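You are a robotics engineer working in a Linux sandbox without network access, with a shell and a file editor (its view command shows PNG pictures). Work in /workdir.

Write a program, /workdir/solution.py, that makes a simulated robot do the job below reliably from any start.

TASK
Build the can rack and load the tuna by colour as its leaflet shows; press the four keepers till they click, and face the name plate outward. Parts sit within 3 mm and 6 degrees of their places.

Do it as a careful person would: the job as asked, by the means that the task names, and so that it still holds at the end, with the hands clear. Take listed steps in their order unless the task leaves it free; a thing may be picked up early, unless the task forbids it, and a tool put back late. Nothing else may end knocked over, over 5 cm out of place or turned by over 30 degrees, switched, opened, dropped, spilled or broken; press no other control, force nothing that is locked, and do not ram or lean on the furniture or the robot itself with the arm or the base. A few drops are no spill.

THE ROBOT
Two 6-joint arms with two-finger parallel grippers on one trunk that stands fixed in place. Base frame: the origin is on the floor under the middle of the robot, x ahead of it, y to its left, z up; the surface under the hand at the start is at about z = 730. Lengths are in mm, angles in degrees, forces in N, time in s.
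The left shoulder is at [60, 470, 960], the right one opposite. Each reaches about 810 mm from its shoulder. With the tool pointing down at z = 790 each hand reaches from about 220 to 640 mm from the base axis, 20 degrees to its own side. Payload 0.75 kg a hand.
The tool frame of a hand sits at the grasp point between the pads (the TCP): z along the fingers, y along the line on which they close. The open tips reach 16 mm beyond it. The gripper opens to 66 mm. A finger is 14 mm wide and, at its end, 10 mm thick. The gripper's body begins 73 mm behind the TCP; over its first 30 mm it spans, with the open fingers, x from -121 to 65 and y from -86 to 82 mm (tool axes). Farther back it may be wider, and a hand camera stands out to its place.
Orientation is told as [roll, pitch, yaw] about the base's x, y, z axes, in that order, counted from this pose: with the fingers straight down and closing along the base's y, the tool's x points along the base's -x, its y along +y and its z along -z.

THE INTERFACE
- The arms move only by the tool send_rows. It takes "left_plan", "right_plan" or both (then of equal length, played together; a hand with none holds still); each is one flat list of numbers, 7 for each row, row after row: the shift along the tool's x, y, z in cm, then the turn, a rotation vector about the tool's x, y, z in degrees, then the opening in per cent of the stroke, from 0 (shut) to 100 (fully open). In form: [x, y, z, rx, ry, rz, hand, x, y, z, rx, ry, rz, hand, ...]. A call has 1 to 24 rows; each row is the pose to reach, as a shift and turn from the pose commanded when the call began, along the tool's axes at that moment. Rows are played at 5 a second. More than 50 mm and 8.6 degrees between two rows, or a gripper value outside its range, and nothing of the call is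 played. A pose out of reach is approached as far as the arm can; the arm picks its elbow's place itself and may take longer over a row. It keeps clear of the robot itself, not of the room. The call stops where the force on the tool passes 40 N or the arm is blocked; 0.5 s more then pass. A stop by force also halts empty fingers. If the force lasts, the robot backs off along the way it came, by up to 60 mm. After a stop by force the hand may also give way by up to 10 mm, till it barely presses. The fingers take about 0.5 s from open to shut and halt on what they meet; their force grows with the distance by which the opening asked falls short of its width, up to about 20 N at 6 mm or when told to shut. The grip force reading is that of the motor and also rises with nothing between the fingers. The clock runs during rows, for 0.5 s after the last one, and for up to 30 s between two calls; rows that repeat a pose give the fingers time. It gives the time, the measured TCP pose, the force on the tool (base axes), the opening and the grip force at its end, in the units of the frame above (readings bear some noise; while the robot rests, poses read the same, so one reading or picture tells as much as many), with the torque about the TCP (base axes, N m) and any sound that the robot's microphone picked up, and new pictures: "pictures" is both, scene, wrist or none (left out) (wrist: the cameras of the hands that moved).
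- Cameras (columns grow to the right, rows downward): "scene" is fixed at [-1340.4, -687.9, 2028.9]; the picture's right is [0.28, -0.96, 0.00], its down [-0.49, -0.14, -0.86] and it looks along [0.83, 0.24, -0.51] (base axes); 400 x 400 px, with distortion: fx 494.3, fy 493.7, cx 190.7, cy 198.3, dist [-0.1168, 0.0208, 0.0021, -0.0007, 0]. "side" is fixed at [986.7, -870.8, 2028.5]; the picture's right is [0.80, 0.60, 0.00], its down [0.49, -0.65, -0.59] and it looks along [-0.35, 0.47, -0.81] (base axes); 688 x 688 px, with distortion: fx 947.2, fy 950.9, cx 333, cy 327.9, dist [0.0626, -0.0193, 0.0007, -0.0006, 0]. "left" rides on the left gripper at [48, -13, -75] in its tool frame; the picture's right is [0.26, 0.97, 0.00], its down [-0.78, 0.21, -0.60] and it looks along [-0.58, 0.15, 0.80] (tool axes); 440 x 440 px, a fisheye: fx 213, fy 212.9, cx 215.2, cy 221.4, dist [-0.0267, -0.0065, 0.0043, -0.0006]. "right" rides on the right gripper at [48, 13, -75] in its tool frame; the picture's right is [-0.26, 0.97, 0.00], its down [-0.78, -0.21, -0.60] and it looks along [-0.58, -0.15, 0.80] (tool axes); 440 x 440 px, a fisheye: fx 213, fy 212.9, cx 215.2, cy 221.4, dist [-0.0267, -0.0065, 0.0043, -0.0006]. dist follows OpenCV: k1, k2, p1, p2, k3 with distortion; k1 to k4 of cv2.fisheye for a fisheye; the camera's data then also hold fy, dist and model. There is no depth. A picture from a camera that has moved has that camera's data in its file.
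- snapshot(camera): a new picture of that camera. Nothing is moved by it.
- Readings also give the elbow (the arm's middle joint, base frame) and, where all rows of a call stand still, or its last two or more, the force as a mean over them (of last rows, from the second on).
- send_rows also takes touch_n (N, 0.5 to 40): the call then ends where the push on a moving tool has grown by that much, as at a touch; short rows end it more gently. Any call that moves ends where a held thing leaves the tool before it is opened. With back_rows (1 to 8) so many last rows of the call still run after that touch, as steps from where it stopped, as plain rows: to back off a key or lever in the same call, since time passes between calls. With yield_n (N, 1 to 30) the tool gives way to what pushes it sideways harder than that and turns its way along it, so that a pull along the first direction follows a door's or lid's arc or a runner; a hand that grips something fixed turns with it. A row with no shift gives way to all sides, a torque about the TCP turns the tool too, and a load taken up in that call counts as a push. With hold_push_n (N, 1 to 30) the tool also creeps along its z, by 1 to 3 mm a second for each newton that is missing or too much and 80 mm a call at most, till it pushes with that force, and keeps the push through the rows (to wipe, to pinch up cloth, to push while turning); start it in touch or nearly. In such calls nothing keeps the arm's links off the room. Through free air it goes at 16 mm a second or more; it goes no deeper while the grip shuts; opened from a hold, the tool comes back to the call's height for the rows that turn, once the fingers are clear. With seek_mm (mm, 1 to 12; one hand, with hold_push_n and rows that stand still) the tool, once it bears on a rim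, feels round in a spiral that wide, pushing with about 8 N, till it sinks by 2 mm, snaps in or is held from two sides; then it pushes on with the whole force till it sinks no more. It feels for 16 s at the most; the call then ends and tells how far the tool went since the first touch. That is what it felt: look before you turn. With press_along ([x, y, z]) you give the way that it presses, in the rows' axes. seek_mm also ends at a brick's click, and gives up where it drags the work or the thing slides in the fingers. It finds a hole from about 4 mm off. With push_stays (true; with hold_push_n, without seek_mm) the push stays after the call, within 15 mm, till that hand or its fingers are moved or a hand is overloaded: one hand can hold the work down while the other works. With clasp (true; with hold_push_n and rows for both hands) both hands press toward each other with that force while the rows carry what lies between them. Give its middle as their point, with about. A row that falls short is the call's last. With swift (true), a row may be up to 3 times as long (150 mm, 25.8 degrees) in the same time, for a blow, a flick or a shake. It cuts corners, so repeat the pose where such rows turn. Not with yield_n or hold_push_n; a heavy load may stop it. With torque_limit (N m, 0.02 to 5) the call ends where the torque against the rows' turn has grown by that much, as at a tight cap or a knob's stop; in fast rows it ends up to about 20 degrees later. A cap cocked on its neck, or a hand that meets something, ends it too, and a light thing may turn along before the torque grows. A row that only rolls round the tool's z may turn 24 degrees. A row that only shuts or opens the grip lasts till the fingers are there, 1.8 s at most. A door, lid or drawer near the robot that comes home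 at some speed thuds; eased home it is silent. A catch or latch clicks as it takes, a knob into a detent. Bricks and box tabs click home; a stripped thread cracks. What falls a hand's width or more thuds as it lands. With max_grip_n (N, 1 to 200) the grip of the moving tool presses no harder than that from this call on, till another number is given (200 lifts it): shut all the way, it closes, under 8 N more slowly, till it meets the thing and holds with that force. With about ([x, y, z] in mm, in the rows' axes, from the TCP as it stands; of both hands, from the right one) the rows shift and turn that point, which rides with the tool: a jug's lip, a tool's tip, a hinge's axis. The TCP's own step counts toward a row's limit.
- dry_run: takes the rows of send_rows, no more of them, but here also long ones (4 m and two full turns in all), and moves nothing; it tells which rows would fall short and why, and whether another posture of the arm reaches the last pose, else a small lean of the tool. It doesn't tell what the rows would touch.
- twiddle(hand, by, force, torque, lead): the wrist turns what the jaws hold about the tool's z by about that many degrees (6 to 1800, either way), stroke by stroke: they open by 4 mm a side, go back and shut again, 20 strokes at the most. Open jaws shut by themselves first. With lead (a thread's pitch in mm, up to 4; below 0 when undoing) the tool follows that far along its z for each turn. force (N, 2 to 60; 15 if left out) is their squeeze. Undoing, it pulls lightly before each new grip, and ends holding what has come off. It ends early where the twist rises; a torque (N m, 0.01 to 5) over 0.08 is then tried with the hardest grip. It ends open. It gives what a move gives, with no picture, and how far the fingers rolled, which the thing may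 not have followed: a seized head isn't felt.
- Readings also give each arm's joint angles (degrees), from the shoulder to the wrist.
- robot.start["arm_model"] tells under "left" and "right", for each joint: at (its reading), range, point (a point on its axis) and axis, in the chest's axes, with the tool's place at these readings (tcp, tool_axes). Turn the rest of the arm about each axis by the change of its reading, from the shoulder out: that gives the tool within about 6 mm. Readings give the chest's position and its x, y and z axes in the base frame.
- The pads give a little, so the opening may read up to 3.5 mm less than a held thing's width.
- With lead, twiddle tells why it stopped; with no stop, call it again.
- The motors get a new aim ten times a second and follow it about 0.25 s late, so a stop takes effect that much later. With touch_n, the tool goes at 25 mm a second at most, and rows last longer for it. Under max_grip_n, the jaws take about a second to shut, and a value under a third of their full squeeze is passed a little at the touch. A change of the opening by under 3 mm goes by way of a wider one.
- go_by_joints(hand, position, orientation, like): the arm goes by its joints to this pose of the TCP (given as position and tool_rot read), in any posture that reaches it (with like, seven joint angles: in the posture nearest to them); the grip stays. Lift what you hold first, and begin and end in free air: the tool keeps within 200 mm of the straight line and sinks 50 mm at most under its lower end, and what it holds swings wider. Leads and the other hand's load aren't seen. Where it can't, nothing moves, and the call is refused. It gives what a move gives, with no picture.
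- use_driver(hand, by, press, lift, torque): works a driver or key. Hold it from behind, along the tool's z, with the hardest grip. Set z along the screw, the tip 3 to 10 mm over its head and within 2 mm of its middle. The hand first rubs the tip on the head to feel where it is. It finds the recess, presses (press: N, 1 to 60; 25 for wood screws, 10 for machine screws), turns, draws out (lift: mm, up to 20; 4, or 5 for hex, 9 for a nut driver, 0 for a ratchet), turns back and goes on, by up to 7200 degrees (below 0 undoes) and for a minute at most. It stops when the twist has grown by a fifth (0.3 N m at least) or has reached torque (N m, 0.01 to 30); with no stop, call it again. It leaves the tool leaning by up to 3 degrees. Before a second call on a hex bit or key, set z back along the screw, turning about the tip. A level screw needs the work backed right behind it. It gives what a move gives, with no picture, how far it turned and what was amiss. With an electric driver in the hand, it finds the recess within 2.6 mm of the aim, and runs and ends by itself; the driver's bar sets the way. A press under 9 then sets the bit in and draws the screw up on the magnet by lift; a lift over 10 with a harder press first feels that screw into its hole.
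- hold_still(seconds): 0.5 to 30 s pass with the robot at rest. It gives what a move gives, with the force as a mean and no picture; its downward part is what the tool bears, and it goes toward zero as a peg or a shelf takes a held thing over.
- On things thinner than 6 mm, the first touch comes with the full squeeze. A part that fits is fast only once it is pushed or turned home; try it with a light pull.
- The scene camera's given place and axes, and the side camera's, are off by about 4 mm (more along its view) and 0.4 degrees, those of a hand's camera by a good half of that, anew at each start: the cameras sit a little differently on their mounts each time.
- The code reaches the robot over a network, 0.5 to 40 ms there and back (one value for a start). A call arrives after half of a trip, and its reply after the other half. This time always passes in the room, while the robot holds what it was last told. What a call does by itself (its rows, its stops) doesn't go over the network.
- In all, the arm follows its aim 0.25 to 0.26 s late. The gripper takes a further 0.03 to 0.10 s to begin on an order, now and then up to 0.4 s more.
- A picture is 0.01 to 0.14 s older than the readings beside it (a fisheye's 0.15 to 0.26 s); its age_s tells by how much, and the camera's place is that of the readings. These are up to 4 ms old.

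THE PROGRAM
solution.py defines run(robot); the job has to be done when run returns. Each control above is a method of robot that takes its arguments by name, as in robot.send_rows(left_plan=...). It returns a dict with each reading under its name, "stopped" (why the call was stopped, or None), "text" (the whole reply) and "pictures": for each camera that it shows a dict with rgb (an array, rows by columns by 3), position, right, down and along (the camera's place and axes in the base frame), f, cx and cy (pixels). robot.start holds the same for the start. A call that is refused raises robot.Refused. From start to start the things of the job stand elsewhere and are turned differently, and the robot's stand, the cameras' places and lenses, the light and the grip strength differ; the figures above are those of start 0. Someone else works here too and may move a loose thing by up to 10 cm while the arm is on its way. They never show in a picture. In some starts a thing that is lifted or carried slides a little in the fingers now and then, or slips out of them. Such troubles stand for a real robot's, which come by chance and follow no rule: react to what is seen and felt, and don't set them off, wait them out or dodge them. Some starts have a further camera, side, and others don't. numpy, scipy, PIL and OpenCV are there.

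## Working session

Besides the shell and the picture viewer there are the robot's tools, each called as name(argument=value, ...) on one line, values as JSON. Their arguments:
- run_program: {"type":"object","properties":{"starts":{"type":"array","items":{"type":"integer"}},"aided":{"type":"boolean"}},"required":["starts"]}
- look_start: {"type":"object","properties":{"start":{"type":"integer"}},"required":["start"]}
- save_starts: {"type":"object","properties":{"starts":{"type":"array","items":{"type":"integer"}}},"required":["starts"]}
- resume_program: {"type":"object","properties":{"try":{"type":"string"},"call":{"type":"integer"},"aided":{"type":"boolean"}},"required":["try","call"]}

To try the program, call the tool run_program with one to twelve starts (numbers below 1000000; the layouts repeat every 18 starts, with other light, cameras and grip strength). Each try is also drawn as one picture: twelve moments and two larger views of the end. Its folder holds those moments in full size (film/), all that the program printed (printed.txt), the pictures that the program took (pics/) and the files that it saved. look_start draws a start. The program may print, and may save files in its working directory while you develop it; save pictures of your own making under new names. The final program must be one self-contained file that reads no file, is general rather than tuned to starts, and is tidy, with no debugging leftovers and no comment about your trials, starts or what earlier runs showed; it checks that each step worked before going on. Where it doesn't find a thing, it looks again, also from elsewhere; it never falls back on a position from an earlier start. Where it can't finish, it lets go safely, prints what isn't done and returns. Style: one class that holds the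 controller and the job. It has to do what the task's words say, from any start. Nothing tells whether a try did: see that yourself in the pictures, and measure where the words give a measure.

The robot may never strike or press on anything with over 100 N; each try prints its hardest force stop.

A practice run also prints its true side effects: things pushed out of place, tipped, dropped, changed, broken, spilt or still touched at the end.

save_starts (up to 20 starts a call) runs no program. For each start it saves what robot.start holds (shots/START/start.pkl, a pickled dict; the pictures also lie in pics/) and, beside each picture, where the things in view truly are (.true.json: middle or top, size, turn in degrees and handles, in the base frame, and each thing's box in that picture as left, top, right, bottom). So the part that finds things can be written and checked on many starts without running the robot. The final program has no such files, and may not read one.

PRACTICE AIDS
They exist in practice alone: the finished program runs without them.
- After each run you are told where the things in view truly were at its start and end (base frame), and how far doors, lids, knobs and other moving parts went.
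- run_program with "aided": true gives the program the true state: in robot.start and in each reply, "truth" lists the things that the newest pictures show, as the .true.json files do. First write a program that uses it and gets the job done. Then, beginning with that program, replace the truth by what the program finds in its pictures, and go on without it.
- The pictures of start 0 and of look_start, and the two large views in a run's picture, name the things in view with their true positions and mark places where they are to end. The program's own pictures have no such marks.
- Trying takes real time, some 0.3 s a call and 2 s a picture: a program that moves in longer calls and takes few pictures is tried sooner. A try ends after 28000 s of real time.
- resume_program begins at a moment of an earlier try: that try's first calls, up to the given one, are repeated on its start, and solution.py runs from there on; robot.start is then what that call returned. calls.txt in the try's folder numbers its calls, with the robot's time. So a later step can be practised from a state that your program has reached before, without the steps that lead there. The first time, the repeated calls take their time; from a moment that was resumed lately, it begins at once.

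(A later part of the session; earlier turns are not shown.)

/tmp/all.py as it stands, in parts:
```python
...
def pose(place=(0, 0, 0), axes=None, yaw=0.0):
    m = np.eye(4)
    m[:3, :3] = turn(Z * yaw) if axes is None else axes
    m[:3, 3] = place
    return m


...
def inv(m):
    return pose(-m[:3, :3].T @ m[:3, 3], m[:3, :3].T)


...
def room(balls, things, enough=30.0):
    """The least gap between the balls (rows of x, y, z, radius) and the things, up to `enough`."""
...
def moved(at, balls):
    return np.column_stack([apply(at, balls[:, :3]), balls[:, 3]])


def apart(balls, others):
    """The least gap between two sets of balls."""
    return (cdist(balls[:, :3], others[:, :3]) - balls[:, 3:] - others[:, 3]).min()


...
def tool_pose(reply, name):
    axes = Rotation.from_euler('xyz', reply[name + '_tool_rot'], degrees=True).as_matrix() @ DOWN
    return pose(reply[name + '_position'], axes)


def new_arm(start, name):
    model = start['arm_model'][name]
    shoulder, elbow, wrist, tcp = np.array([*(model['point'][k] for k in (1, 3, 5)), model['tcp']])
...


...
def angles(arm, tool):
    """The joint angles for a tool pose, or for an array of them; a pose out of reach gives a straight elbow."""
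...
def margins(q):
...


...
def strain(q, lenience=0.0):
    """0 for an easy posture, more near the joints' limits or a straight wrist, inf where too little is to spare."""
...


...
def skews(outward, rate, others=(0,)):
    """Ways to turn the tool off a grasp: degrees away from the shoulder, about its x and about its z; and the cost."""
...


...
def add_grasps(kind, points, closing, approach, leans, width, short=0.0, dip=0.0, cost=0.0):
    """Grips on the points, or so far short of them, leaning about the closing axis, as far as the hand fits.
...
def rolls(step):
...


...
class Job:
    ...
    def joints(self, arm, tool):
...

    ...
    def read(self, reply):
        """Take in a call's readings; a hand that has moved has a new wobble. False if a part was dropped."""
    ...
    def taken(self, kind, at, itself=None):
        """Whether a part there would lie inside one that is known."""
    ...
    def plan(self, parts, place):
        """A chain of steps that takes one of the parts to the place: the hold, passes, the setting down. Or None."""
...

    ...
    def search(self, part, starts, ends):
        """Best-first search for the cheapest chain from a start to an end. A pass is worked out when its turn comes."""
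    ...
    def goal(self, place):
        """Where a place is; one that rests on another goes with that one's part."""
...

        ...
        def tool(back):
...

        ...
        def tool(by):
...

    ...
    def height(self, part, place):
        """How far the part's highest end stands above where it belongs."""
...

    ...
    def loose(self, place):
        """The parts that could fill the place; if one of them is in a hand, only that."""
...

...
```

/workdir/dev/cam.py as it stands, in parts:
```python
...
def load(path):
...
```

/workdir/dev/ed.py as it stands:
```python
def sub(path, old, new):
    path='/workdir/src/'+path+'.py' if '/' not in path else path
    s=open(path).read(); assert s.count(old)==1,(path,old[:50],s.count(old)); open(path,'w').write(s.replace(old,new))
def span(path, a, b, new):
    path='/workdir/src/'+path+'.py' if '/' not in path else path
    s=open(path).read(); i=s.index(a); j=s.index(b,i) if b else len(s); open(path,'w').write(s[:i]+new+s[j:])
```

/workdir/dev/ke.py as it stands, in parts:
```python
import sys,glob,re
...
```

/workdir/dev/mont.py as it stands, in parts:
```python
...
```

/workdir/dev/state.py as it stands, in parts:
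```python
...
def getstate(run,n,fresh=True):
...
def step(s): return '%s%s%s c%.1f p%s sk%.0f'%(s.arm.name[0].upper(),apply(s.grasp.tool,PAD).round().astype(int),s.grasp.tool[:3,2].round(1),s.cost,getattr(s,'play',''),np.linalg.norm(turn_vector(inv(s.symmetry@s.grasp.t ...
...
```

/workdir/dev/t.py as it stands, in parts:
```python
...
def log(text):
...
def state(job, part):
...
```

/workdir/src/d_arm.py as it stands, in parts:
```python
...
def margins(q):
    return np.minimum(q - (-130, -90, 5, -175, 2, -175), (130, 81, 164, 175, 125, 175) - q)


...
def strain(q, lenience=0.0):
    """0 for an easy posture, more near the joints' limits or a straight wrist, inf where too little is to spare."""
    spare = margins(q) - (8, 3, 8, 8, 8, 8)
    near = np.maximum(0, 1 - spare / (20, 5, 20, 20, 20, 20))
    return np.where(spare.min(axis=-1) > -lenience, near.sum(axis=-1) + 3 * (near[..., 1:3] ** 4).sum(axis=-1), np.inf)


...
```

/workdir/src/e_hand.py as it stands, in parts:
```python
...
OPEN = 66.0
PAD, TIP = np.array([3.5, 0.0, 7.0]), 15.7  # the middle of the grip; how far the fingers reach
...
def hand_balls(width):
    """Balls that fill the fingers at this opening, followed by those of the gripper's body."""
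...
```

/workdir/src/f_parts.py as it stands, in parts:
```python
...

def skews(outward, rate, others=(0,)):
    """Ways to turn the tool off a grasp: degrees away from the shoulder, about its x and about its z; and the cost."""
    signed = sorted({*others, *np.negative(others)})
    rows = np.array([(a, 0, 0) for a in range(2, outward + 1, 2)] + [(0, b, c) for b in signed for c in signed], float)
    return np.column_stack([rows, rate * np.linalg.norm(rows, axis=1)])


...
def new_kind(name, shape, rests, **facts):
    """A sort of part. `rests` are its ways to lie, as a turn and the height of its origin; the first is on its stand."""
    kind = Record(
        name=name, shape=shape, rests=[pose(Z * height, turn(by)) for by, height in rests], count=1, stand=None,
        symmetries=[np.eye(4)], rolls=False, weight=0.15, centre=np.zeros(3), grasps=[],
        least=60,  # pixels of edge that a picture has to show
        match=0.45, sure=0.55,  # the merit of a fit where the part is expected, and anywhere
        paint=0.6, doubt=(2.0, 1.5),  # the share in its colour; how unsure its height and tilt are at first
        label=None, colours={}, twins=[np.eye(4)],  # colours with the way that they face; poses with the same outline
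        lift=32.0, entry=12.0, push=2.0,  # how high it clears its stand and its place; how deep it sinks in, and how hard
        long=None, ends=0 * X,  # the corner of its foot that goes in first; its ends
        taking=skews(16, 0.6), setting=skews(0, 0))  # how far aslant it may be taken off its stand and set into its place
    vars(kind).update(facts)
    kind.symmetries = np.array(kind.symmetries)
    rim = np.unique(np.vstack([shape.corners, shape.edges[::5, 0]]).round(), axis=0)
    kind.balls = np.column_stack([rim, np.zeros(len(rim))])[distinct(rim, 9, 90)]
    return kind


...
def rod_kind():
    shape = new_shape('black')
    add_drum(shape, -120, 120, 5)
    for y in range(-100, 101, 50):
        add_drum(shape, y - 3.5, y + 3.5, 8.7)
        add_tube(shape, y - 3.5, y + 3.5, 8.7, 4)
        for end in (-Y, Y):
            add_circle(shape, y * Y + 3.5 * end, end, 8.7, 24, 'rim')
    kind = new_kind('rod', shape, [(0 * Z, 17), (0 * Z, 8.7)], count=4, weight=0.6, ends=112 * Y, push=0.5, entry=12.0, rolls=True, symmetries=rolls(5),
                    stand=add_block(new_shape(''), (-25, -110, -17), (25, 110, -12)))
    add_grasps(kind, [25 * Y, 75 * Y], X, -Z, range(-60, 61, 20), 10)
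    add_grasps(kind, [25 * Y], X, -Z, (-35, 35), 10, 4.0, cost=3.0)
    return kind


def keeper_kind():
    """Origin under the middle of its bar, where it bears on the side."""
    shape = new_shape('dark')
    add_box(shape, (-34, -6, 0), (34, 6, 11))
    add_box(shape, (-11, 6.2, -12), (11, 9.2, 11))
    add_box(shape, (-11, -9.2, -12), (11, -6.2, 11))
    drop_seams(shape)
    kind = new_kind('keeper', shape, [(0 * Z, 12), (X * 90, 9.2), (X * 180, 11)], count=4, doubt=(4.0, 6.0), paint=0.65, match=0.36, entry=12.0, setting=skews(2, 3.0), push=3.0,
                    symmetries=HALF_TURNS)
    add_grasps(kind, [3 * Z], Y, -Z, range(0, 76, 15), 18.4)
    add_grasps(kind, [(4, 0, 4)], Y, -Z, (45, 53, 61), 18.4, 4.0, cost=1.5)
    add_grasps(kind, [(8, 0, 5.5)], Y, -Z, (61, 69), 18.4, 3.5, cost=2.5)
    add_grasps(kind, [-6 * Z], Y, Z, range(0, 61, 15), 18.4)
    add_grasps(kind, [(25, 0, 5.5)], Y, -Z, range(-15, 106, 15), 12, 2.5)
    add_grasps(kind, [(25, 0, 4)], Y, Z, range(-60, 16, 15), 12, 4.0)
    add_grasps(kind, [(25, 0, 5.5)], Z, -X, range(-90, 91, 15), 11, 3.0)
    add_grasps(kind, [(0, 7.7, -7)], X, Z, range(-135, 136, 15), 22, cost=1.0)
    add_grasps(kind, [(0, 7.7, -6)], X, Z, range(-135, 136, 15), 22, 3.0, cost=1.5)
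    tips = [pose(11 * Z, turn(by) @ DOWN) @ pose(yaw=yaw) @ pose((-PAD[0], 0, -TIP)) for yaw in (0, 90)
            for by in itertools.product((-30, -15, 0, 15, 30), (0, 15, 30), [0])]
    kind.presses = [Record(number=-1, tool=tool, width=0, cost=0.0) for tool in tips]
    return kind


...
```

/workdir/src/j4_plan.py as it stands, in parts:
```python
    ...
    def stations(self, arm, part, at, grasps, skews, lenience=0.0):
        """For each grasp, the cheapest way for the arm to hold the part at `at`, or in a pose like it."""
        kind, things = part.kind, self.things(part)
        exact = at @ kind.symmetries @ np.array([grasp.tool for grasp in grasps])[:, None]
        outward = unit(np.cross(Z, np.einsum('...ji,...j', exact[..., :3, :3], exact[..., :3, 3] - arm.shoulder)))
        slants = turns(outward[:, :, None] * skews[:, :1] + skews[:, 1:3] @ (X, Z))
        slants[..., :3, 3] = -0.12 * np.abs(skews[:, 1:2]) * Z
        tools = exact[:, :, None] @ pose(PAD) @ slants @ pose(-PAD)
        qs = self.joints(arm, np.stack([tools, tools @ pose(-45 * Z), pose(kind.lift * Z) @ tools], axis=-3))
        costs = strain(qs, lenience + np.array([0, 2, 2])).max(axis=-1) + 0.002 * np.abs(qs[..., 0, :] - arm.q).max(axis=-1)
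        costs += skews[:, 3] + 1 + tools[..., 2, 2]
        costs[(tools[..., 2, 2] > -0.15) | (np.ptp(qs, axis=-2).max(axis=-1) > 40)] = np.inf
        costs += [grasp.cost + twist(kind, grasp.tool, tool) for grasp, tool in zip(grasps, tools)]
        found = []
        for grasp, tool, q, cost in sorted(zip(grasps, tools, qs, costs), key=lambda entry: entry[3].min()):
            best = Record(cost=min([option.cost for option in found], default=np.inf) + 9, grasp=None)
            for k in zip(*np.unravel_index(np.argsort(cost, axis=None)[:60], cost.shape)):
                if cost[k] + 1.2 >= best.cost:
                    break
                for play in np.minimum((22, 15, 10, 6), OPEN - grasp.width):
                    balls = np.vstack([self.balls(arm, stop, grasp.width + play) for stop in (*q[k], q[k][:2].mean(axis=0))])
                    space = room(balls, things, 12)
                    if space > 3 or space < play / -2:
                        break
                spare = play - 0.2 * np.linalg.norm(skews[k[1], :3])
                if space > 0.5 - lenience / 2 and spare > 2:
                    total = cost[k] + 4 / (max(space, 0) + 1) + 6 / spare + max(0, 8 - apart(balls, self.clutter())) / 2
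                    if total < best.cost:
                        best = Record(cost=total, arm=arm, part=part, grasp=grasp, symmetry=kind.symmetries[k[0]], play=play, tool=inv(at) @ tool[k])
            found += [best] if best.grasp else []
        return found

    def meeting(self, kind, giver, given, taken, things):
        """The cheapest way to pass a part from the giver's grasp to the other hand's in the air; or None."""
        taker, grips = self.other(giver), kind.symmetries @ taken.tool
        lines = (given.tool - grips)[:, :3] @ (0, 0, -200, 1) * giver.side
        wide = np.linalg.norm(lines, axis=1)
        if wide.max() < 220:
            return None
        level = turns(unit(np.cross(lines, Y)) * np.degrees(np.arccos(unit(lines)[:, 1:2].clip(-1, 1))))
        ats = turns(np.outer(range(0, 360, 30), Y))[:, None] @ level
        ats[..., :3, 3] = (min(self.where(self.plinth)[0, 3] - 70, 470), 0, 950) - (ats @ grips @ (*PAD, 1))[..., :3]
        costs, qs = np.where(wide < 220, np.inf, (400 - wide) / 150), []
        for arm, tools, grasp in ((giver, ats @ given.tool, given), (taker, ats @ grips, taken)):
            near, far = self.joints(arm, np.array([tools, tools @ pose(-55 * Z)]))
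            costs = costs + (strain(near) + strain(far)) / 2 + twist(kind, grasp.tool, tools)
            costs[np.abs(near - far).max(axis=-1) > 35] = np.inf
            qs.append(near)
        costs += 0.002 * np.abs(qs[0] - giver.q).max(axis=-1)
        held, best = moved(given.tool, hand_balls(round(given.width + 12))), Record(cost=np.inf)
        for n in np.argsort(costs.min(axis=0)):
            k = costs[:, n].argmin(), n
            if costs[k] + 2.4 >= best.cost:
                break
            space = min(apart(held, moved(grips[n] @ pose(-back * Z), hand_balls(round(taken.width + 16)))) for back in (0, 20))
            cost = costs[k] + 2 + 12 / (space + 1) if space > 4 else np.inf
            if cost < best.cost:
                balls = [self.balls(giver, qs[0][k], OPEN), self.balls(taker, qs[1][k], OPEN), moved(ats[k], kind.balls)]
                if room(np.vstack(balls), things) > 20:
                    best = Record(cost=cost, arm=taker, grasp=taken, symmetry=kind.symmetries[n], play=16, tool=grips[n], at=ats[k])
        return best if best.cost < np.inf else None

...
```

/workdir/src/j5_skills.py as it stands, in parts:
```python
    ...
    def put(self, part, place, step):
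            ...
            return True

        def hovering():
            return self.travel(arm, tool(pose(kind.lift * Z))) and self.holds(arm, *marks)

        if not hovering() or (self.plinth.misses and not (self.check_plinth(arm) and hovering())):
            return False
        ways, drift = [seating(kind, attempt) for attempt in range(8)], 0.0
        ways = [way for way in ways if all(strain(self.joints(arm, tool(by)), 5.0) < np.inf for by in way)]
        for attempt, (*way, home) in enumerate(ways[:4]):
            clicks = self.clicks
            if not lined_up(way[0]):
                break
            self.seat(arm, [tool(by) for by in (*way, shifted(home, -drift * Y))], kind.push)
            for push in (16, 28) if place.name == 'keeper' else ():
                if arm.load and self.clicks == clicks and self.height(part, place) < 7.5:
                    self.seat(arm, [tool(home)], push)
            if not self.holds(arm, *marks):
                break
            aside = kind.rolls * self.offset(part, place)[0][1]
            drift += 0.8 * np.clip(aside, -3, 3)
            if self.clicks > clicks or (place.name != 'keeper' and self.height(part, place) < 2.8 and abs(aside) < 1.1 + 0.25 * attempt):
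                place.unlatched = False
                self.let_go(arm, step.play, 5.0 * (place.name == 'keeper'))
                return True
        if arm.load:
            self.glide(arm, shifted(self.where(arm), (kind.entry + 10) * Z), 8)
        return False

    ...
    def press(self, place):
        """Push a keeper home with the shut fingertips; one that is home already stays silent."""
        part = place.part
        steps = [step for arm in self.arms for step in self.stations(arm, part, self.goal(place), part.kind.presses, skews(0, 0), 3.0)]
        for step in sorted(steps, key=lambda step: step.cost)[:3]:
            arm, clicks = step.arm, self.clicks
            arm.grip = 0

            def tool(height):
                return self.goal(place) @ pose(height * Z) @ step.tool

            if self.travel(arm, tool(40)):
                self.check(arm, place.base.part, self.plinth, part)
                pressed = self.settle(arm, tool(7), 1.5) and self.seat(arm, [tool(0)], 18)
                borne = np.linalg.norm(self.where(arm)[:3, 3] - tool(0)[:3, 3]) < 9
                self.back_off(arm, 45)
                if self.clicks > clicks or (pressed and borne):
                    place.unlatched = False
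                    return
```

```bash
cd /workdir && python - <<'E'
exec(open('/workdir/dev/tools.py').read())
s,rec=pickle.load(open('runs/016_start144/rec.pkl','rb')); m=s['arm_model']['left']
print(m['at'],m['range']); arm=new_arm(s,'left'); print(angles(arm,tool_pose(s,'left')).round(1),s['left_joint angles'])
for f in sorted(glob.glob('runs/01[2-6]*/rec.pkl')):
    s,rec=pickle.load(open(f,'rb')); best=[]
    for n in('left','right'):
        arm=new_arm(s,n); R=[(angles(arm,tool_pose(r[2],n)),r[2][n+'_joint angles']) for r in rec if n+'_position' in r[2]]
        q,j=max(R,key=lambda r:r[0][1]); 
        if q[1]>79.3: print(f[5:17],n,q.round(1),j)
E
grep -h "reach" runs/01[2-6]*/log.txt | cut -c1-250 | head -5
```

```text
[58.07, 46.21, 0.0, 38.39, 0.13, 96.84, 57.66] [[-175.0, 175.0], [-104.0, 70.0], [0.0, 0.0], [2.0, 178.0], [-175.0, 175.0], [-105.0, 126.0], [-175.0, 175.0]]
[-58.1  57.4  27.2  -0.1  96.8 -57.7] [58.1, 46.2, 0.0, 38.4, 0.1, 96.8, 57.7]
012_start0/r left [-50.4  80.8  19.8  61.6  45.  -78.9] [50.4, 69.7, 0.0, 30.9, -61.4, 45.0, 78.6]
012_start12/ right [ 47.8  80.9  12.2 -35.3  61.7 -35.2] [47.8, 69.7, 0.0, 23.3, -35.3, 61.8, -35.3]
012_start7/r right [-22.8  82.1  11.5  31.   23.6 -40.2] [-22.8, 70.8, 0.0, 22.8, -149.3, -23.6, 140.0]
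014_start108 left [-50.   80.9  19.5  59.9  43.3 -77. ] [50.0, 69.4, 0.0, 31.2, -60.0, 43.2, 77.1]
014_start109 right [ -7.2  80.   17.3  73.1 108.3 150.5] [-7.2, 68.9, 0.0, 28.2, 73.2, 108.4, 150.5]
014_start114 right [ 67.4  79.9  27.8 -67.7  59.9 -82.9] [67.4, 68.6, 0.0, 39.2, -67.7, 59.9, -82.8]
014_start116 right [ 10.2  79.5  24.1  -8.4  67.9 -78.7] [10.2, 68.3, 0.0, 35.2, -8.5, 68.0, -78.7]
014_start120 right [ -7.   80.3  27.4  32.8  52.4 -91. ] [-7.0, 69.1, 0.0, 38.4, 32.7, 52.6, -91.0]
015_start126 left [-52.9  81.7  26.2  78.8  46.9 -94.9] [52.9, 70.4, 0.0, 37.6, -78.9, 46.9, 94.9]
015_start129 left [ -32.8   80.7   18.9  -36.    79.2 -123.4] [32.8, 69.5, 0.0, 30.2, 36.0, 79.2, 123.3]
015_start135 right [ 25.5  79.8   4.3   2.4 101.3  22.9] [25.5, 68.2, 0.0, 16.3, 2.3, 100.9, 22.9]
015_start136 left [ -32.4   80.7   16.9   37.5  106.  -118.7] [32.4, 69.4, 0.0, 28.4, -37.5, 105.9, 118.7]
016_start144 left [-50.5  79.4  22.7  57.   46.1 -74.1] [50.5, 68.1, 0.0, 34.1, -56.9, 46.0, 74.1]
265 p95   690s   !! send_rows None ["right hand out of reach, approached as far as the arm can: row 24 (row 24: the arm would meet the robot's body; short by 5.0 mm and 5.0 degrees)"]
266 p95   691s   !! send_rows None ["right hand out of reach, approached as far as the arm can: row 1 (row 1: the arm would meet the robot's body; short by 5.0 mm and 6.0 degrees)"]
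306 p105  789s   !! send_rows None ["right hand out of reach, approached as far as the arm can: row 1 (row 1: the arm can't take that pose from this posture; short by 0.0 mm and 4.0 degrees)"]
313 p107  814s   !! send_rows None ["right hand out of reach, approached as far as the arm can: row 1 (row 1: the arm would meet the robot's body; short by 14.0 mm and 1.0 degrees)"]
314 p107  815s   !! send_rows None ["right hand out of reach, approached as far as the arm can: row 1 (row 1: the arm would meet the robot's body; short by 11.0 mm and 3.0 degrees)"]
```

```bash
cd /workdir && python dev/lg.py 016_start161 289 397 | cut -c1-130 | grep -v "check.*@(.* 1[5-9]\.[0-9])("; python dev/ke.py plate 016 015 | cut -c1-150
```

```text
289/106 check R ke28 0.83 @(1.8 0.3 -0.2)(0.4 -0.2 -0.2)
289/106 judge R ke28 OK
289/106 fill #10plate
289/106 plan -> [R(0 0 26) c2.0 p22.0, R(0 0 26) c2.5 p6.0]
289/106 pick R(0 0 26) c2.0 p22.0
291/107 check R plate6 0.92 errP (0.9 0 2.4) tilt 0
293/108 check R plate6 0.94 errP (1.0 -0.3 2.3) tilt 0
295/109 check R plate6 0.90 errP (1.2 -0.4 2.0) tilt 0
296/109 grab plate6 R(0 0 26) c2.0 p22.0 -> True width 2.0
298/110 check R plate6 0.99 errP (0.9 -0.2 1.4) tilt 1
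298/110 plan -> [R(-0 1 27) c0 p, R(-0 1 27) c0.2 p6.0]
298/110 put plate6 #10plate R(-0 1 27) c0.2 p6.0
300/111 check R plate6 0.95 @(0.4 -0.8 32.3)(0 0 0.2) errP (0.2 -0.6 1.4) tilt 0
303/112 seat R [5] -> True left (0.8 0.4 5.9)F(-0 0 15) push 2
304/113 check R plate6 0.80 @(1.0 0.3 5.4)(0.1 0.2 0) errP (0.8 -0.6 5.5) tilt 0
308/114 seat R [5] -> True left (1.0 -0.3 3.9)F(-6 -7 8) push 2
309/115 check R plate6 0.90 @(0.6 -0.5 3.6)(0.3 -0.2 0.0) errP (0.3 -1.5 3.7) tilt 1
311/116 check R plate6 0.95 @(-0.2 -3.6 20.4)(-4.7 0.1 -0.1) errP (-0.4 -1.0 3.5) tilt 4
312/116 seat R [5] -> True left (0.2 0.3 3.3)F(-4 -1 9) push 2
313/117 check R plate6 0.90 @(0.1 -0.9 3.4)(-0.1 -0.1 0.2) errP (-0.2 -1.7 3.5) tilt 1
316/118 seat R [5] -> True left (0.4 -1.3 3.6)F(-4 -7 10) push 2
317/119 check R plate6 0.90 @(0.6 -0.8 3.3)(0 0.1 0) errP (0.3 -1.7 3.5) tilt 1
318/119 plan -> [R(-0 2 29) c0 p, R(-0 2 29) c4.2 p6.0]
318/119 put plate6 #10plate R(-0 2 29) c4.2 p6.0
320/120 check R plate6 0.93 @(0.1 -0.3 31.5)(0.2 -0.1 0) errP (-0.2 -1.1 4.6) tilt 1
322/121 check R plate6 0.97 @(-1.4 -2.4 20.6)(-3.8 -0.3 0.3) errP (-0.7 -1.1 4.7) tilt 4
323/121 seat R [5] -> True left (0.8 -0.9 3.8)F(-5 -4 11) push 2
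324/122 check R plate6 0.90 @(0.7 -0.9 3.7)(-0.1 0.1 0.0) errP (0.5 -1.8 3.8) tilt 1
326/123 check R plate6 0.73 @(0.7 2.5 20.5)(3.3 0.3 0.1) errP (-0.4 -2.5 3.6) tilt 4
327/123 seat R [5] -> True left (0.9 -1.1 3.8)F(-8 -8 9) push 2
328/124 check R plate6 0.90 @(0.7 -1.0 3.6)(-0.1 -0.1 0) errP (0.4 -1.9 3.7) tilt 1
331/125 seat R [5] -> True left (0.5 0 3.5)F(-5 -3 8) push 2
332/126 check R plate6 0.90 @(0.4 -1.0 3.4)(0.1 -0.1 0.2) errP (0.1 -1.9 3.5) tilt 1
335/127 seat R [5] -> True left (4.7 -1.5 14.6)F(-10 -12 19) push 2
337/128 plan -> [R(-0 2 29) c0 p, R(-0 2 29) c8.2 p6.0]
337/128 put plate6 #10plate R(-0 2 29) c8.2 p6.0
339/129 check R plate6 1.00 @(-0.5 0.3 28.4)(-5.5 -0.5 -0.6) errP (-1.8 -0.8 -0.6) tilt 3
341/130 check R plate6 0.78 @(1.5 -3.8 20.1)(-3.3 -1.4 0.0) errP (-1.1 0.4 0.2) tilt 4
343/130 seat R [5] -> True left (-0.4 1.9 5.9)F(-2 -2 11) push 2
344/131 check R plate6 0.90 @(-0.2 2.3 5.9)(1.5 -0.1 0.3) errP (-0.5 -0.1 0) tilt 6
346/132 check R plate6 0.77 @(0.5 2.3 20.2)(2.8 -0.3 0.1) errP (-0.8 -0.4 0.3) tilt 8
347/132 seat R [5] -> True left (-0.1 0.3 5.6)F(-5 -5 10) push 2
348/133 check R plate6 0.90 @(0 0.5 5.8)(0.8 -0.1 0.3) errP (-0.3 0.3 -0.1) tilt 6
352/134 seat R [5] -> True left (0.1 2.1 6.1)F(-3 -3 12) push 2
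353/135 check R plate6 0.91 @(0 1.5 6.3)(0.4 -0.2 0.3) errP (-0.3 -0.5 0.4) tilt 6
355/136 check R plate6 0.78 @(0.9 2.9 20.0)(3.5 0 -0.3) errP (-0.3 0 0.1) tilt 9
356/136 seat R [5] -> True left (-0.2 1.2 5.9)F(-6 -6 10) push 2
357/137 check R plate6 0.90 @(0.3 2.0 6.2)(0.4 -0.2 0.5) errP (0 0 0.3) tilt 6
358/137 plan -> [R(0 -0 32) c0 p, L(8 34 18) c4.1 p16, R(0 0 26) c3.7 p16, R(0 0 26) c2.6 p6.0]
358/137 hand_over plate6 L(8 34 18) c4.1 p16
360/138 check R plate6 0.89 errP (-0.2 -0.8 0.1) tilt 45
362/139 check L plate6 0.85 errP (0.1 0.1 0.3) tilt 45
364/140 check L plate6 0.89 errP (0.3 0.7 0.1) tilt 45
366/141 check L plate6 0.84 errP (0.2 0.6 0.3) tilt 45
367/141 grab plate6 L(8 34 18) c4.1 p16 -> True width 35.2
371/142 check L plate6 0.90 errP (-0.7 0.7 0.2) tilt 45
371/142 plan -> [L(7 34 18) c0 p, R(0 0 26) c3.7 p16, R(0 0 26) c2.7 p6.0]
371/142 hand_over plate6 R(0 0 26) c3.7 p16
373/143 check L plate6 0.97 errP (-0.3 0.9 -0.4) tilt 33
375/144 check R plate6 0.98 errP (-0.3 0.6 -0.1) tilt 33
379/145 check R plate6 0.74 errP (-0.1 0.8 0.2) tilt 33
380/145 grab plate6 R(0 0 26) c3.7 p16 -> True width 2.5
384/146 check R plate6 1.00 errP (-0.8 0.1 -1.0) tilt 33
384/146 plan -> [R(0 -1 25) c0 p, R(0 -1 25) c1.1 p6.0]
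384/146 put plate6 #10plate R(0 -1 25) c1.1 p6.0
386/147 check R plate6 0.87 @(-0.5 -0.5 35.5)(0 -0.4 0.1) errP (-0.8 -0.3 -0.4) tilt 0
388/148 check R plate6 0.89 @(-1.3 -2.8 22.4)(-3.7 0.1 -0.1) errP (-0.5 -0.4 0.5) tilt 3
390/149 check R plate6 0.88 @(-0.1 -2.9 21.7)(-4.1 -0.1 0.2) errP (-0.4 -0.4 -0.2) tilt 4
392/149 seat R [5] -> True left (-0.3 0.1 1.7)F(-4 -1 7) push 2
393/150 check R plate6 0.84 @(-0.3 0.2 1.5)(0 -0.2 0.1) errP (-0.6 0.3 -0.3) tilt 1
397/151 check R plate6 0.91 @(-0.5 -0.5 1.1)(-0.1 -0.1 0.1) errP (-0.8 -0.3 1.3) tilt 0
397/151 judge R plate6 OK
397/151 fill #11can
397/151 plan -> [R(0 0 11) c1.9 p15.0, R(0 0 11) c1.3 p22.0]
397/151 pick R(0 0 11) c1.9 p15.0
126 344 #10 R(0 0 27)(-0.0 0.0 -1.0) c0.5 p6.0: ang(-4.1 0.2 -0.1) |-2.1>-0
127 327 #10 R(0 -1 25)(-0.0 -0.0 -1.0) c1.5 p6.0: ang(-3.7 0.1 -0.3) |-3.1>-0
131 349 #10 R(0 -26 25)(-0.0 -0.0 -1.0) c0.5 p6.0: ang(-3.9 -0.2 -0.1) |-3.1>1
133 325 #10 R(0 1 27)(-0.0 0.0 -1.0) c0.5 p6.0: ang(-3.8 0.0 -0.2) |-3.3>12 |2.4>1
135 383 #10 R(0 -1 27)(-0.0 -0.0 -1.0) c0.7 p6.0: ang(-4.0 -0.1 -0.3) |-3.2>3 |2.9>3 |-3.1>2
137 301 #10 L(0 24 27)(-0.0 -0.0 -1.0) c0.3 p10.0: ang(-3.7 -0.0 -0.1) |-4.1>2
138 448 #10 R(0 -0 26)(0.0 0.3 -1.0) c0.4 p6.0: ang(-3.7 -0.1 0.1) |-1.2>11 |3.2>1
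142 328 #10 R(0 -25 28)(-0.0 0.2 -1.0) c0.2 p10.0: ang(-4.0 0.1 0.1) |-2.2>1
144 391 #10 R(-0 -1 26)(0.0 0.0 -1.0) c0.2 p6.0: ang(-3.9 0.1 0.3) |-1.2>-0
146 282 #10 R(0 -1 25)(-0.0 0.0 -1.0) c0.7 p6.0: ang(-3.5 0.1 0.1) |-1.8>1
148 351 #10 R(-0 1 26)(0.0 0.3 -1.0) c1.1 p6.0: ang(-3.7 -0.0 0.0) |-2.5>1
150 317 #10 L(0 25 27)(0.0 -0.3 -1.0) c0.9 p6.0: ang(-3.7 -0.2 0.4) |-2.9>1
152 344 #10 R(0 -1 26)(-0.0 0.0 -1.0) c0.8 p6.0: ang(-3.7 0.0 0.2) |-2.0>2
154 329 #10 L(0 -25 26)(-0.0 -0.0 -1.0) c0.5 p6.0: ang(-3.6 0.1 -0.2) |-3.8>2
156 322 #10 R(0 1 26)(0.0 0.3 -1.0) c0.9 p6.0: ang(-3.7 0.1 0.2) |-1.8>11 |1.9>12 |-3.4>1
157 278 #10 R(0 -1 26)(-0.0 -0.0 -1.0) c0.6 p6.0: ang(-4.0 -0.1 -0.2) |-1.9>1
158 324 #10 L(0 26 26)(-0.0 -0.0 -1.0) c0.3 p10.0: ang(-3.7 -0.2 0.0) |-4.3>2
159 352 #10 L(-0 25 26)(-0.0 -0.0 -1.0) c0.2 p10.0: ang(-3.8 0.3 0.3) |-2.0>12 |2.7>0
161 298 #10 R(-0 1 27)(0.0 0.0 -1.0) c0.2 p6.0: ang(-3.9 0.3 0.1) |-1.3>6 |1.0>4 |-3.6>3 |1.3>4
161 318 #10 R(-0 2 29)(0.0 0.1 -1.0) c4.2 p6.0: ang(-3.8 -0.3 0.3) |-2.4>4 |2.5>4 |-4.3>4 |2.5>15
161 337 #10 R(-0 2 29)(0.1 0.1 -1.0) c8.2 p6.0: ang(-3.3 -1.4 0.0) |-3.8>6 |2.3>6 |-3.9>6 |2.9>6
161 384 #10 R(0 -1 25)(0.0 0.5 -0.9) c1.1 p6.0: ang(-4.1 -0.1 0.2) |-2.9>2
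```

```bash
cd /workdir && python dev/lg.py 016_start156 350 376 | cut -c1-130 | grep "seat\|@(.* -\?[0-9]\.[0-9])(" ; echo; python dev/lg.py 016_start159 445 488 | cut -c1-130 | grep "put\|seat\|@(.* -\?[0-9]\.[0-9])("; python dev/ce.py 016_start144 016_start148 016_start156 016_start157
```

```text
352/137 seat R [2] -> True left (-0.3 1.5 0.5)F(1 -0 2) push 0
353/138 check R can11 0.99 @(-0.3 1.6 0.7)(0.1 0 0.2) errP (0.9 -0.2 0.4) tilt 90
356/139 seat R [2] -> True left (0.5 -1.0 0.3)F(-2 -3 3) push 0
357/140 check R can11 1.00 @(0.5 -2.0 0.1)(-0.2 0 0.1) errP (0.7 0.2 -0.2) tilt 90
360/141 seat R [2] -> True left (1.4 -1.4 -0.2)F(-5 -5 3) push 0
361/142 check R can11 1.00 @(1.0 -1.8 -0.2)(0.1 0 -0.2) errP (1.2 0.4 -0.6) tilt 90
364/143 seat R [2] -> True left (1.0 1.0 3.9)F(-2 -2 2) push 0
365/144 check R can11 1.00 @(1.7 3.6 4.6)(0.5 0 0.2) errP (2.0 0.8 0.3) tilt 91
371/146 seat R [2] -> True left (0.8 0.9 1.6)F(-0 -1 3) push 0
372/147 check R can11 0.99 @(0.1 1.0 0.7)(0 0 0.2) errP (1.3 0.2 0.4) tilt 90
376/148 check R can11 1.00 @(0.7 1.0 0.1)(-0.5 0 0.3) errP (0.9 0.2 0.7) tilt 90

455/170 seat R [2] -> True left (1.5 -3.1 1.8)F(-1 -2 4) push 0
456/171 check R can16 1.00 @(0.8 -3.1 -0.2)(0 0 -0.2) errP (0.9 0.2 0.6) tilt 90
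463/174 seat R [2] -> True left (-0.8 0.1 0.6)F(-4 -6 2) push 0
464/175 check R can16 1.00 @(-0.7 2.1 0.7)(0.3 0 0.1) errP (1.5 0.3 0.5) tilt 91
467/176 seat R [2] -> True left (0.7 -2.9 -0.2)F(-0 -1 3) push 0
468/177 check R can16 1.00 @(0.8 -3.0 -0.3)(0 0 -0.2) errP (1.0 0.2 0.5) tilt 90
471/178 seat R [2] -> True left (-0.6 0.8 4.3)F(-2 -7 3) push 0
472/179 check R can16 1.00 @(0.3 4.8 4.6)(0.6 0 0.3) errP (1.5 0 0.4) tilt 91
473/179 put can16 #13can R(3 0 24) c5.6 p6.0
483/183 seat R [2] -> True left (0.6 -1.5 -0.7)F(0 1 4) push 0
484/184 check R can16 1.00 @(0.7 -1.0 -0.6)(0.3 0 0.0) errP (1.0 0.3 0.2) tilt 91
488/185 check R can16 0.99 @(0.7 -1.8 -0.7)(-0.1 0 0.3) errP (0.9 0.5 0.1) tilt 90
144  | R2 -2.0 | R3 -1.0 | R4 -1.0 | L5 -1.0 | R11 +0.0(1.0 0.7 1.0) | R12 +0.0(0.6 -0.6 -0.4) | R13 +1.0(0.3 0.2 0.8) | R14 -2.0(-1.4 -1.8 -1.4) | R15 -2.0(-1.3 -1.4 -2.0) | R16 +0.0(0.2 0.5 0.2) | R17 +0.0(0.4 0.4 0.6) | R18 +0.0(0.5 0.6 0.7)
148  | R2 +1.0 | L3 +0.0 | L4 +0.0 | L5 +0.0 | R11 +1.0(0.9 0.5 1.4) | L12 +1.0(-0.2 0.3 1.1) | R13 +1.0(0.8 0.7 0.9) | R14 -1.0(-0.6 -1.7 -1.8) | R15 +0.0(0.2 -0.0 0.0) | R16 -1.0(-0.8 -1.1 -0.6) | R17 +0.0(-0.9 -1.4 -0.6) | R18 +0.0(0.0 -0.1 -0.6)
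156  | R2 -1.0 | L3 -1.0 | L4 +0.0 | L5 -1.0 | R11 +0.0(1.0 1.0 0.2) | L12 +0.0(-0.4 0.7 0.0) | R13 +0.0(-1.3 -1.3 0.2) | R14 +1.0(0.7 0.8 0.5) | R15 +1.0(-0.7 -1.7 -0.2) | R16 +1.0(0.9 0.9 0.6) | R17 +1.0(0.9 0.7 0.8) | R18 +0.0(0.2 0.2 -0.8)
157  | R2 +0.0 | L3 +1.0 | L4 +0.0 | L5 +1.0 | R11 +0.0(0.4 0.6 0.2) | R12 -1.0(0.1 -0.6 -0.5) | R13 +2.0(0.0 0.0 1.2) | R14 +2.0(0.7 1.3 1.8) | R15 +0.0(-0.2 0.1 -0.1) | R16 +0.0(0.6 0.3 0.1) | R17 +1.0(0.4 1.0 0.9) | R18 -1.0(-0.8 -0.6 -1.5)
```

```bash
cd /workdir && python dev/lg.py 016_start154 283 319 | cut -c1-130; echo; python dev/lg.py 016_start152 225 275 | cut -c1-170 | grep -v check; echo; python dev/lg.py 016_start148 19 78 | grep plan | cut -c1-170
```

```text
285/113 check R ke28 0.77 @(0.7 1.7 33.8)(0.3 -0.2 0)
287/114 check R ke28 0.71 @(0.1 -1.3 15.0)(0.2 0 0.1)
288/114 !! send_rows None ['heard: snap']
288/114 seat R [2] -> True left (0.2 -0.1 0.5)F(2 2 8) push 3
289/115 check R ke28 0.79 @(0.2 0 0.3)(0 0 -0.1)
291/115 !! send_rows None ['heard: pop']
293/116 check R ke28 0.79 @(0 -0.5 -0.4)(-0.2 0.3 -0.1)
293/116 judge R ke28 OK
293/116 forget ke25
293/116 press #6ke
295/117 check L side21 0.80 errP (0.8 -0.2 0.8) tilt 0
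299/117 seat L [1] -> True left (0 -0.2 1.9)F(-0 0 26) push 18
300/117 press #7ke
302/118 check R side20 share 0.76 @(39.0 0 -42.0)(0 0 0.0) errP (0.1 -0.2 0.8) tilt 0
304/118 seat R [1] -> True left (1.0 1.0 5.1)F(1 -1 28) push 18
305/118 press #8ke
307/119 check L side21 share 0.80 errP (-0.2 -0.2 0.8) tilt 0
310/119 seat L [1] -> True left (0.7 0.8 1.5)F(-4 2 25) push 18
311/119 press #9ke
315/120 check R side20 share 0.76 @(39.0 0 -42.0)(0 0 0.0) errP (0.2 -0.2 0.8) tilt 0
318/120 !! send_rows None ['heard: snap']
318/120 seat R [1] -> True left (0.5 1.3 0.8)F(-2 -2 24) push 18
319/120 fill #10plate
319/120 plan -> [L(0 -25 26) c1.7 p22.0, L(0 -25 26) c2.6 p6.0]
319/120 pick L(0 -25 26) c1.7 p22.0

225/85 judge R ke27 OK
225/85 fill #8ke
225/85 plan -> [R(0 8 -7) c5.2 p22.0, L(0 0 3) c4.4 p16, L(0 0 3) c1.1 p22.0] [37s cpu]
225/85 inspect ke15
227/86 forget ke15
227/86 disc ke -> [ke28] (664 -537 736)0.74
227/86 plan -> [R(0 10 -8) c4.5 p22.0, L(0 0 3) c3.7 p16, L(0 0 3) c1.1 p22.0] [32s cpu]
227/86 pick R(0 10 -8) c4.5 p22.0
235/89 grab ke28 R(0 10 -8) c4.5 p22.0 -> True width 20.8
237/90 plan -> [R(0 10 -11) c0 p, L(0 0 3) c3.7 p16, L(0 0 3) c1.1 p22.0]
237/90 hand_over ke28 L(0 0 3) c3.7 p16
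249/94 grab ke28 L(0 0 3) c3.7 p16 -> False width 39.6
250/94 plan -> [R(-0 11 -12) c0 p, L(0 0 3) c3.5 p16, L(0 0 3) c1.2 p22.0]
250/94 hand_over ke28 L(0 0 3) c3.5 p16
262/98 grab ke28 L(0 0 3) c3.5 p16 -> False width 37.7
264/98 plan -> [R(-0 11 -12) c0 p, L(0 0 3) c3.6 p16, L(0 0 3) c1.2 p22.0]
264/98 hand_over ke28 L(0 0 3) c3.6 p16
271/101 grab ke28 L(0 0 3) c3.6 p16 -> True width 20.8
275/102 plan -> [L(1 0 3) c0 p, L(1 0 3) c-0.7 p22.0]
275/102 put ke28 #8ke L(1 0 3) c-0.7 p22.0

19/8 plan -> [L(14 0 42) c1.8 p15.0, R(39 0 70) c4.0 p16, L(-12 0 27) c3.7 p16, R(14 0 60) c5.3 p16] [13s cpu]
26/11 plan -> [L(16 0 44) c0 p, R(39 0 70) c4.1 p16, L(-12 0 27) c3.7 p16, R(14 0 60) c5.5 p16]
37/15 plan -> [R(37 0 70) c0 p, L(-12 0 27) c3.7 p16, R(14 0 60) c5.3 p16, R(14 0 60) c1.1 p22.0]
50/19 plan -> [L(-10 -0 27) c0 p, R(14 0 60) c5.5 p16, R(14 0 60) c1.0 p22.0]
67/23 plan -> [R(15 0 61) c0 p, R(15 0 61) c-0.8 p22.0]
78/27 plan -> [L(14 0 60) c26.4 p22.0, L(14 0 60) c1.0 p22.0]
```

```bash
cd /workdir && python dev/lg.py 016_start159 36 62 | cut -c1-190; echo; python dev/lg.py 016_start146 122 130 | cut -c1-190; python - <<'E'
import glob,re,numpy as np
for kind in ('can','rod'):
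  R=[]
  for f in glob.glob('/workdir/runs/01[456]*/log.txt'):
    L=open(f).read().split('\n')
    for i,l in enumerate(L):
        if ' seat ' in l and kind in L[i-1] and 'vs place' in L[i-1] and 'vs place' in L[i+1]:
            g=lambda s:np.array(re.search(r'vs place \((.*?)\)',s)[1].split(),float)
            R.append([g(L[i-1])[1],g(L[i+1])[1],float(re.search(r'left \(\S+ (\S+)',l)[1])])
  R=np.array(R); print(kind,len(R),R.std(0).round(2),np.corrcoef(R.T)[1].round(2),np.percentile(abs(R[:,1]),[50,80,95]))
E
```

```text
36/16 disc side -> [side24] (574 327 746)0.70
36/16 fill #0side
36/16 plan -> [L(39 0 70) c2.8 p22.0, R(14 0 42) c5.3 p16, R(14 0 42) c1.2 p22.0]
36/16 pick L(39 0 70) c2.8 p22.0
39/17 check L side20 0.83 errP (-0.3 0.3 0.5) tilt 0
41/18 check L side20 0.62 errP (-0.4 0.4 0.3) tilt 0
42/18 grab side20 L(39 0 70) c2.8 p22.0 -> True width 12.0
44/19 check L side20 0.79 errP (-0.5 0 0.1) tilt 0
44/19 plan -> [L(39 0 69) c0 p, R(14 0 42) c5.2 p16, R(14 0 42) c1.2 p22.0]
44/19 hand_over side20 R(14 0 42) c5.2 p16
45/19 !! send_rows stopped in row 7 (left hand): the held thing left the tool; the commanded pose is now the measured one []
45/19 lose L
45/19 travel L (401 34 954) -> False
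45/19 inspect side20
48/20 forget side20
48/20 disc side -> [side25] (529 321 765)0.89
48/20 plan -> [L(-39 5 21) c5.2 p15.0, R(14 0 42) c5.4 p16, R(14 0 42) c0.7 p22.0] [17s cpu]
48/20 pick L(-39 5 21) c5.2 p15.0
50/21 check L side25 0.95 errP (-0.3 0.5 0.4) tilt 86
52/22 check L side25 0.96 errP (-0.2 0.6 0.5) tilt 86
54/23 check L side25 0.96 errP (-0.4 0.8 0.4) tilt 86
55/23 grab side25 L(-39 5 21) c5.2 p15.0 -> True width 41.4
57/24 check L side25 0.88 errP (0 0.2 0) tilt 85
57/24 plan -> [L(-40 4 21) c0 p, R(14 0 42) c5.7 p16, R(14 0 42) c0.7 p22.0]
57/24 hand_over side25 R(14 0 42) c5.7 p16
60/25 check L side25 0.88 errP (1.8 0.5 0.7) tilt 68
62/26 check R side25 0.78 errP (1.9 0.6 1.1) tilt 68

123/43 check L rod26 0.80 errP (5.2 1.9 0.1) tilt 1
123/43 plan -> [L(-0 25 -0) c0 p, L(-0 25 -0) c2.2 p6.0]
123/43 put rod26 #4rod L(-0 25 -0) c2.2 p6.0
124/43 !! send_rows stopped in row 8 (left hand): the held thing left the tool; the commanded pose is now the measured one []
124/43 lose L
124/43 travel L (524 -80 819) -> False
124/43 inspect rod26
127/44 forget rod26
127/44 disc rod -> [rod27] (403 177 759)0.74
127/44 plan -> [L(0 25 0) c7.6 p6.0, L(0 25 0) c3.9 p10.0] [15s cpu]
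127/44 pick L(0 25 0) c7.6 p6.0
129/45 check L rod27 0.78 errP (5.1 1.5 -0.2) tilt 22
can 190 [0.87 1.12 0.95] [-0.09  1.    0.86] [0.7 1.4 2. ]
rod 170 [0.88 1.4  1.32] [-0.06  1.    0.91] [0.8   1.62  3.365]
```

```bash
cd /workdir && python - <<'E'
exec(open('dev/ed.py').read())
sub('d_arm',"(130, 81, 164, 175, 125, 175) - q)","(130, 82.5, 164, 175, 125, 175) - q)")
sub('d_arm',"spare = margins(q) - (8, 3, 8, 8, 8, 8)","spare = margins(q) - (8, 4.5, 8, 8, 8, 8)")
sub('d_arm',"near.sum(axis=-1) + 3 * (near[..., 1:3] ** 4).sum(axis=-1), np.inf)","near.sum(axis=-1) + near[..., 1:3] ** 4 @ (1.5, 3), np.inf)")
span('f_parts',"def skews(","LOOSE =",'''def skews(outward=0, rate=0.0, others=(0,), drops=(0,)):
    """Ways to depart from a pose, as rows: degrees away from the shoulder, about the tool's x and z, mm higher up, the cost."""
    signed = sorted({*others, *np.negative(others)})
    slants = [(a, 0, 0) for a in range(2, outward + 1, 2)] + [(0, b, c) for b in signed for c in signed]
    return np.array([(*slant, drop, rate * np.linalg.norm(slant) + 0.7 * drop) for slant in slants for drop in drops])


''')
sub('f_parts',"setting=skews(0, 0))  #","setting=skews())  #")
sub('f_parts',"entry=12.0, setting=skews(2, 3.0), push=3.0","push=3.0")
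sub('f_parts',"push=0.5, entry=12.0, rolls=True, symmetries=rolls(5)","push=0.5, setting=skews(drops=(0, 5)), rolls=True, symmetries=rolls(5)")
sub('f_parts',"add_grasps(kind, [25 * Y], X, -Z, (-35, 35), 10, 4.0, cost=3.0)","add_grasps(kind, [30 * Y], X, -Z, (-39, -34), 10, 4.0, cost=3.0)")
sub('f_parts',"    add_grasps(kind, [-6 * Z], Y, Z","    add_grasps(kind, [(11, 0, 7)], Y, -Z, (60, 65), 18.4, 4.0, cost=4.5)\n    add_grasps(kind, [-6 * Z], Y, Z")
sub('j5_skills',"part.kind.presses, skews(0, 0), 3.0)","part.kind.presses, skews(), 3.0)")
sub('j5_skills',"strain(self.joints(arm, tool(by)), 5.0)","strain(self.joints(arm, tool(by)), 4.0)")
sub('j5_skills',"drift += 0.8 * np.clip","drift += 0.6 * np.clip")
sub('j5_skills',"""            if self.clicks > clicks or (place.name != 'keeper' and self.height(part, place) < 2.8 and abs(aside) < 1.1 + 0.25 * attempt):
""","""            sunk = self.height(part, place) < min(3 + step.drop + 1.5 * attempt, 8) and abs(aside) < 1.1 + 0.25 * attempt
            if self.clicks > clicks or (sunk and place.name != 'keeper'):
""")
sub('j4_plan',"tools = exact[:, :, None] @ pose(PAD) @ slants @ pose(-PAD)\n","tools = exact[:, :, None] @ pose(PAD) @ slants @ pose(-PAD)\n        tools[..., 2, 3] += skews[:, 3]\n")
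sub('j4_plan',"costs += skews[:, 3] + 1","costs += skews[:, 4] + 1")
span('j4_plan',"                for play in np.minimum(","                spare = play",'''                play, space, balls = self.fit_hand(arm, q[k], grasp.width, things)
''')
sub('j4_plan',"play=play, tool=inv(at) @ tool[k])","play=play,\n                                      tool=inv(at) @ tool[k], drop=skews[k[1], 3])")
sub('j4_plan',"    def meeting(",'''    def fit_hand(self, arm, stops, width, things):
        """How much wider than the width the hand can be opened at these postures; the room that is left; the hand's balls."""
        balls = self.balls(arm, stops[0], width + 6)
        if (space := room(balls, things, 12)) < -1:
            return 6, space, balls
        for play in np.minimum((22, 15, 10, 6), OPEN - width):
            balls = np.vstack([self.balls(arm, stop, width + play) for stop in (*stops, stops[:2].mean(axis=0))])
            if (space := room(balls, things, 12)) > 3:
                break
        return play, space, balls

    def meeting(''')
sub('j4_plan',"held, best = moved(given.tool, hand_balls(round(given.width + 12))), Record(cost=np.inf)",
"""held, best = moved(given.tool, np.vstack([hand_balls(round(given.width + play)) for play in (0, 12)])), Record(cost=np.inf)
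        taking = np.vstack([moved(pose(-back * Z), hand_balls(round(taken.width + play))) for back, play in ((0, 0), (0, 16), (20, 16))])""")
sub('j4_plan',"space = min(apart(held, moved(grips[n] @ pose(-back * Z), hand_balls(round(taken.width + 16)))) for back in (0, 20))","space = apart(held, moved(grips[n], taking))")
E
sed -n '/^def hand_balls/,/^def /p' src/e_hand.py; cat > dev/u8.py <<'E'
exec(open('/workdir/dev/state.py').read())
for a in sys.argv[1:]:
    r,n=a.split(':'); n=int(n); job=getstate('01'+r[0]+'_start'+r[1:],n); place=job.places[n]; t=time.time()
    pl=job.plan(job.loose(place),place); print(a,'%.0fs'%(time.time()-t),pl and [step(s) for s in pl],pl and (pl[-1].drop,job.joints(pl[-1].arm,job.goal(place)@pl[-1].tool).round(1)),flush=True)
E
export OMP_NUM_THREADS=1; python dev/u8.py 6147:4 5129:4 6144:6 5126:6 > /tmp/a0 & python dev/u8.py 6152:8 6146:6 6148:6 5130:9 6157:2 > /tmp/a1; wait; cat /tmp/a0 /tmp/a1
```

```text
def hand_balls(width):
    """Balls that fill the fingers at this opening, followed by those of the gripper's body."""
    balls = []
    for side, z in itertools.product((-1, 1), (13.3, 10, 6, 1, -5, -12, -20, -29, -39, -50, -62)):
        inner, outer = 0.098 * (14.5 - z), min(2.3 + 0.414 * (14.5 - z), 27)
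        back, front = -1.1 - 0.36 * min(14.5 - z, 72), 8.5 + 0.21 * (14.5 - z) + 6 * (z < -45)
        r = (outer - inner) / 2
        for x in np.linspace(back + 0.8 * r, front - 0.8 * r, 3):
            balls.append([*finger((x, inner + r, z), width, side), r])
    balls += [[x, y, -88, 21] for x in (-10, 14) for y in np.linspace(-66, 66, 7)]
    balls += [[54, y, -85, 16] for y in (-13, 13)] + [[-50, 0, -125, 20]]
    balls += [[x, y, z, 23] for x, z in ((-78, -120), (-94, -113), (-103, -130), (-82, -132)) for y in (-10, 10)]
    return np.array(balls + [[-5, 0, z, 40] for z in (-135, -170, -205)])
6147:4 16s ['L[ 0 33  3][ 0.  -0.6 -0.8] c7.0 p22.0 sk0', 'L[ 0 33  3][ 0.  -0.6 -0.8] c13.6 p6.0 sk0'] (np.float64(5.0), array([-32.4,  77.9,  27.7, -40.8,  72.6,  62.6]))
5129:4 19s ['L[ 0 33  3][ 0.  -0.6 -0.8] c7.0 p22.0 sk0', 'L[ 0 33  3][ 0.  -0.6 -0.8] c13.9 p6.0 sk0'] (np.float64(5.0), array([-32.4,  77.7,  28. , -40.8,  72.5,  62.8]))
6144:6 30s ['R[26  0  8][-0.5  0.  -0.9] c2.6 p22.0 sk0', 'L[11  0  7][-0.9  0.  -0.4] c6.5 p16 sk0', 'L[11  0  7][-0.9  0.  -0.4] c11.7 p22.0 sk0'] (np.float64(0.0), array([-52.5,  79.8,  28.2,  78.2,  46.3, -95. ]))
5126:6 32s ['R[26  0  8][-0.3  0.  -1. ] c2.8 p22.0 sk0', 'L[11  0  7][-0.9  0.  -0.4] c6.8 p16 sk0', 'L[11  0  7][-0.9  0.  -0.4] c10.5 p22.0 sk0'] (np.float64(0.0), array([-52.5,  79.5,  29. ,  78.7,  46. , -95.5]))
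6152:8 17s ['R[26  0  8][-0.3  0.  -1. ] c7.4 p22.0 sk14', 'L[0 0 3][-0.7  0.  -0.7] c5.2 p16 sk0', 'L[0 0 3][-0.7  0.  -0.7] c1.2 p22.0 sk0'] (np.float64(0.0), array([-56.5,  68.7,  46.5,  50.7,  52.1, -79.4]))
6146:6 30s ['R[7 0 6][-0.8  0.  -0.6] c4.3 p22.0 sk0', 'R[7 0 6][-0.8  0.  -0.6] c3.8 p22.0 sk0'] (np.float64(0.0), array([ 54. ,  75.1,  27.9, -52.6,  52.6,  77. ]))
6148:6 28s ['R[27  0  7][-0.7  0.  -0.7] c2.8 p22.0 sk0', 'L[0 0 3][-0.9  0.  -0.5] c4.5 p16 sk0', 'L[0 0 3][-0.9  0.  -0.5] c1.8 p22.0 sk0'] (np.float64(0.0), array([-45.8,  71.2,  41. ,  68.4,  42.7, -90.6]))
5130:9 42s None None
6157:2 33s ['R[ 0 25  0][ 0.  -0.6 -0.8] c4.7 p6.0 sk0', 'R[ 0 25  0][ 0.  -0.6 -0.8] c2.1 p22.0 sk0'] (np.float64(0.0), array([ 20. ,  68.4,  37.4,  44.6,  62.1, -93. ]))
```

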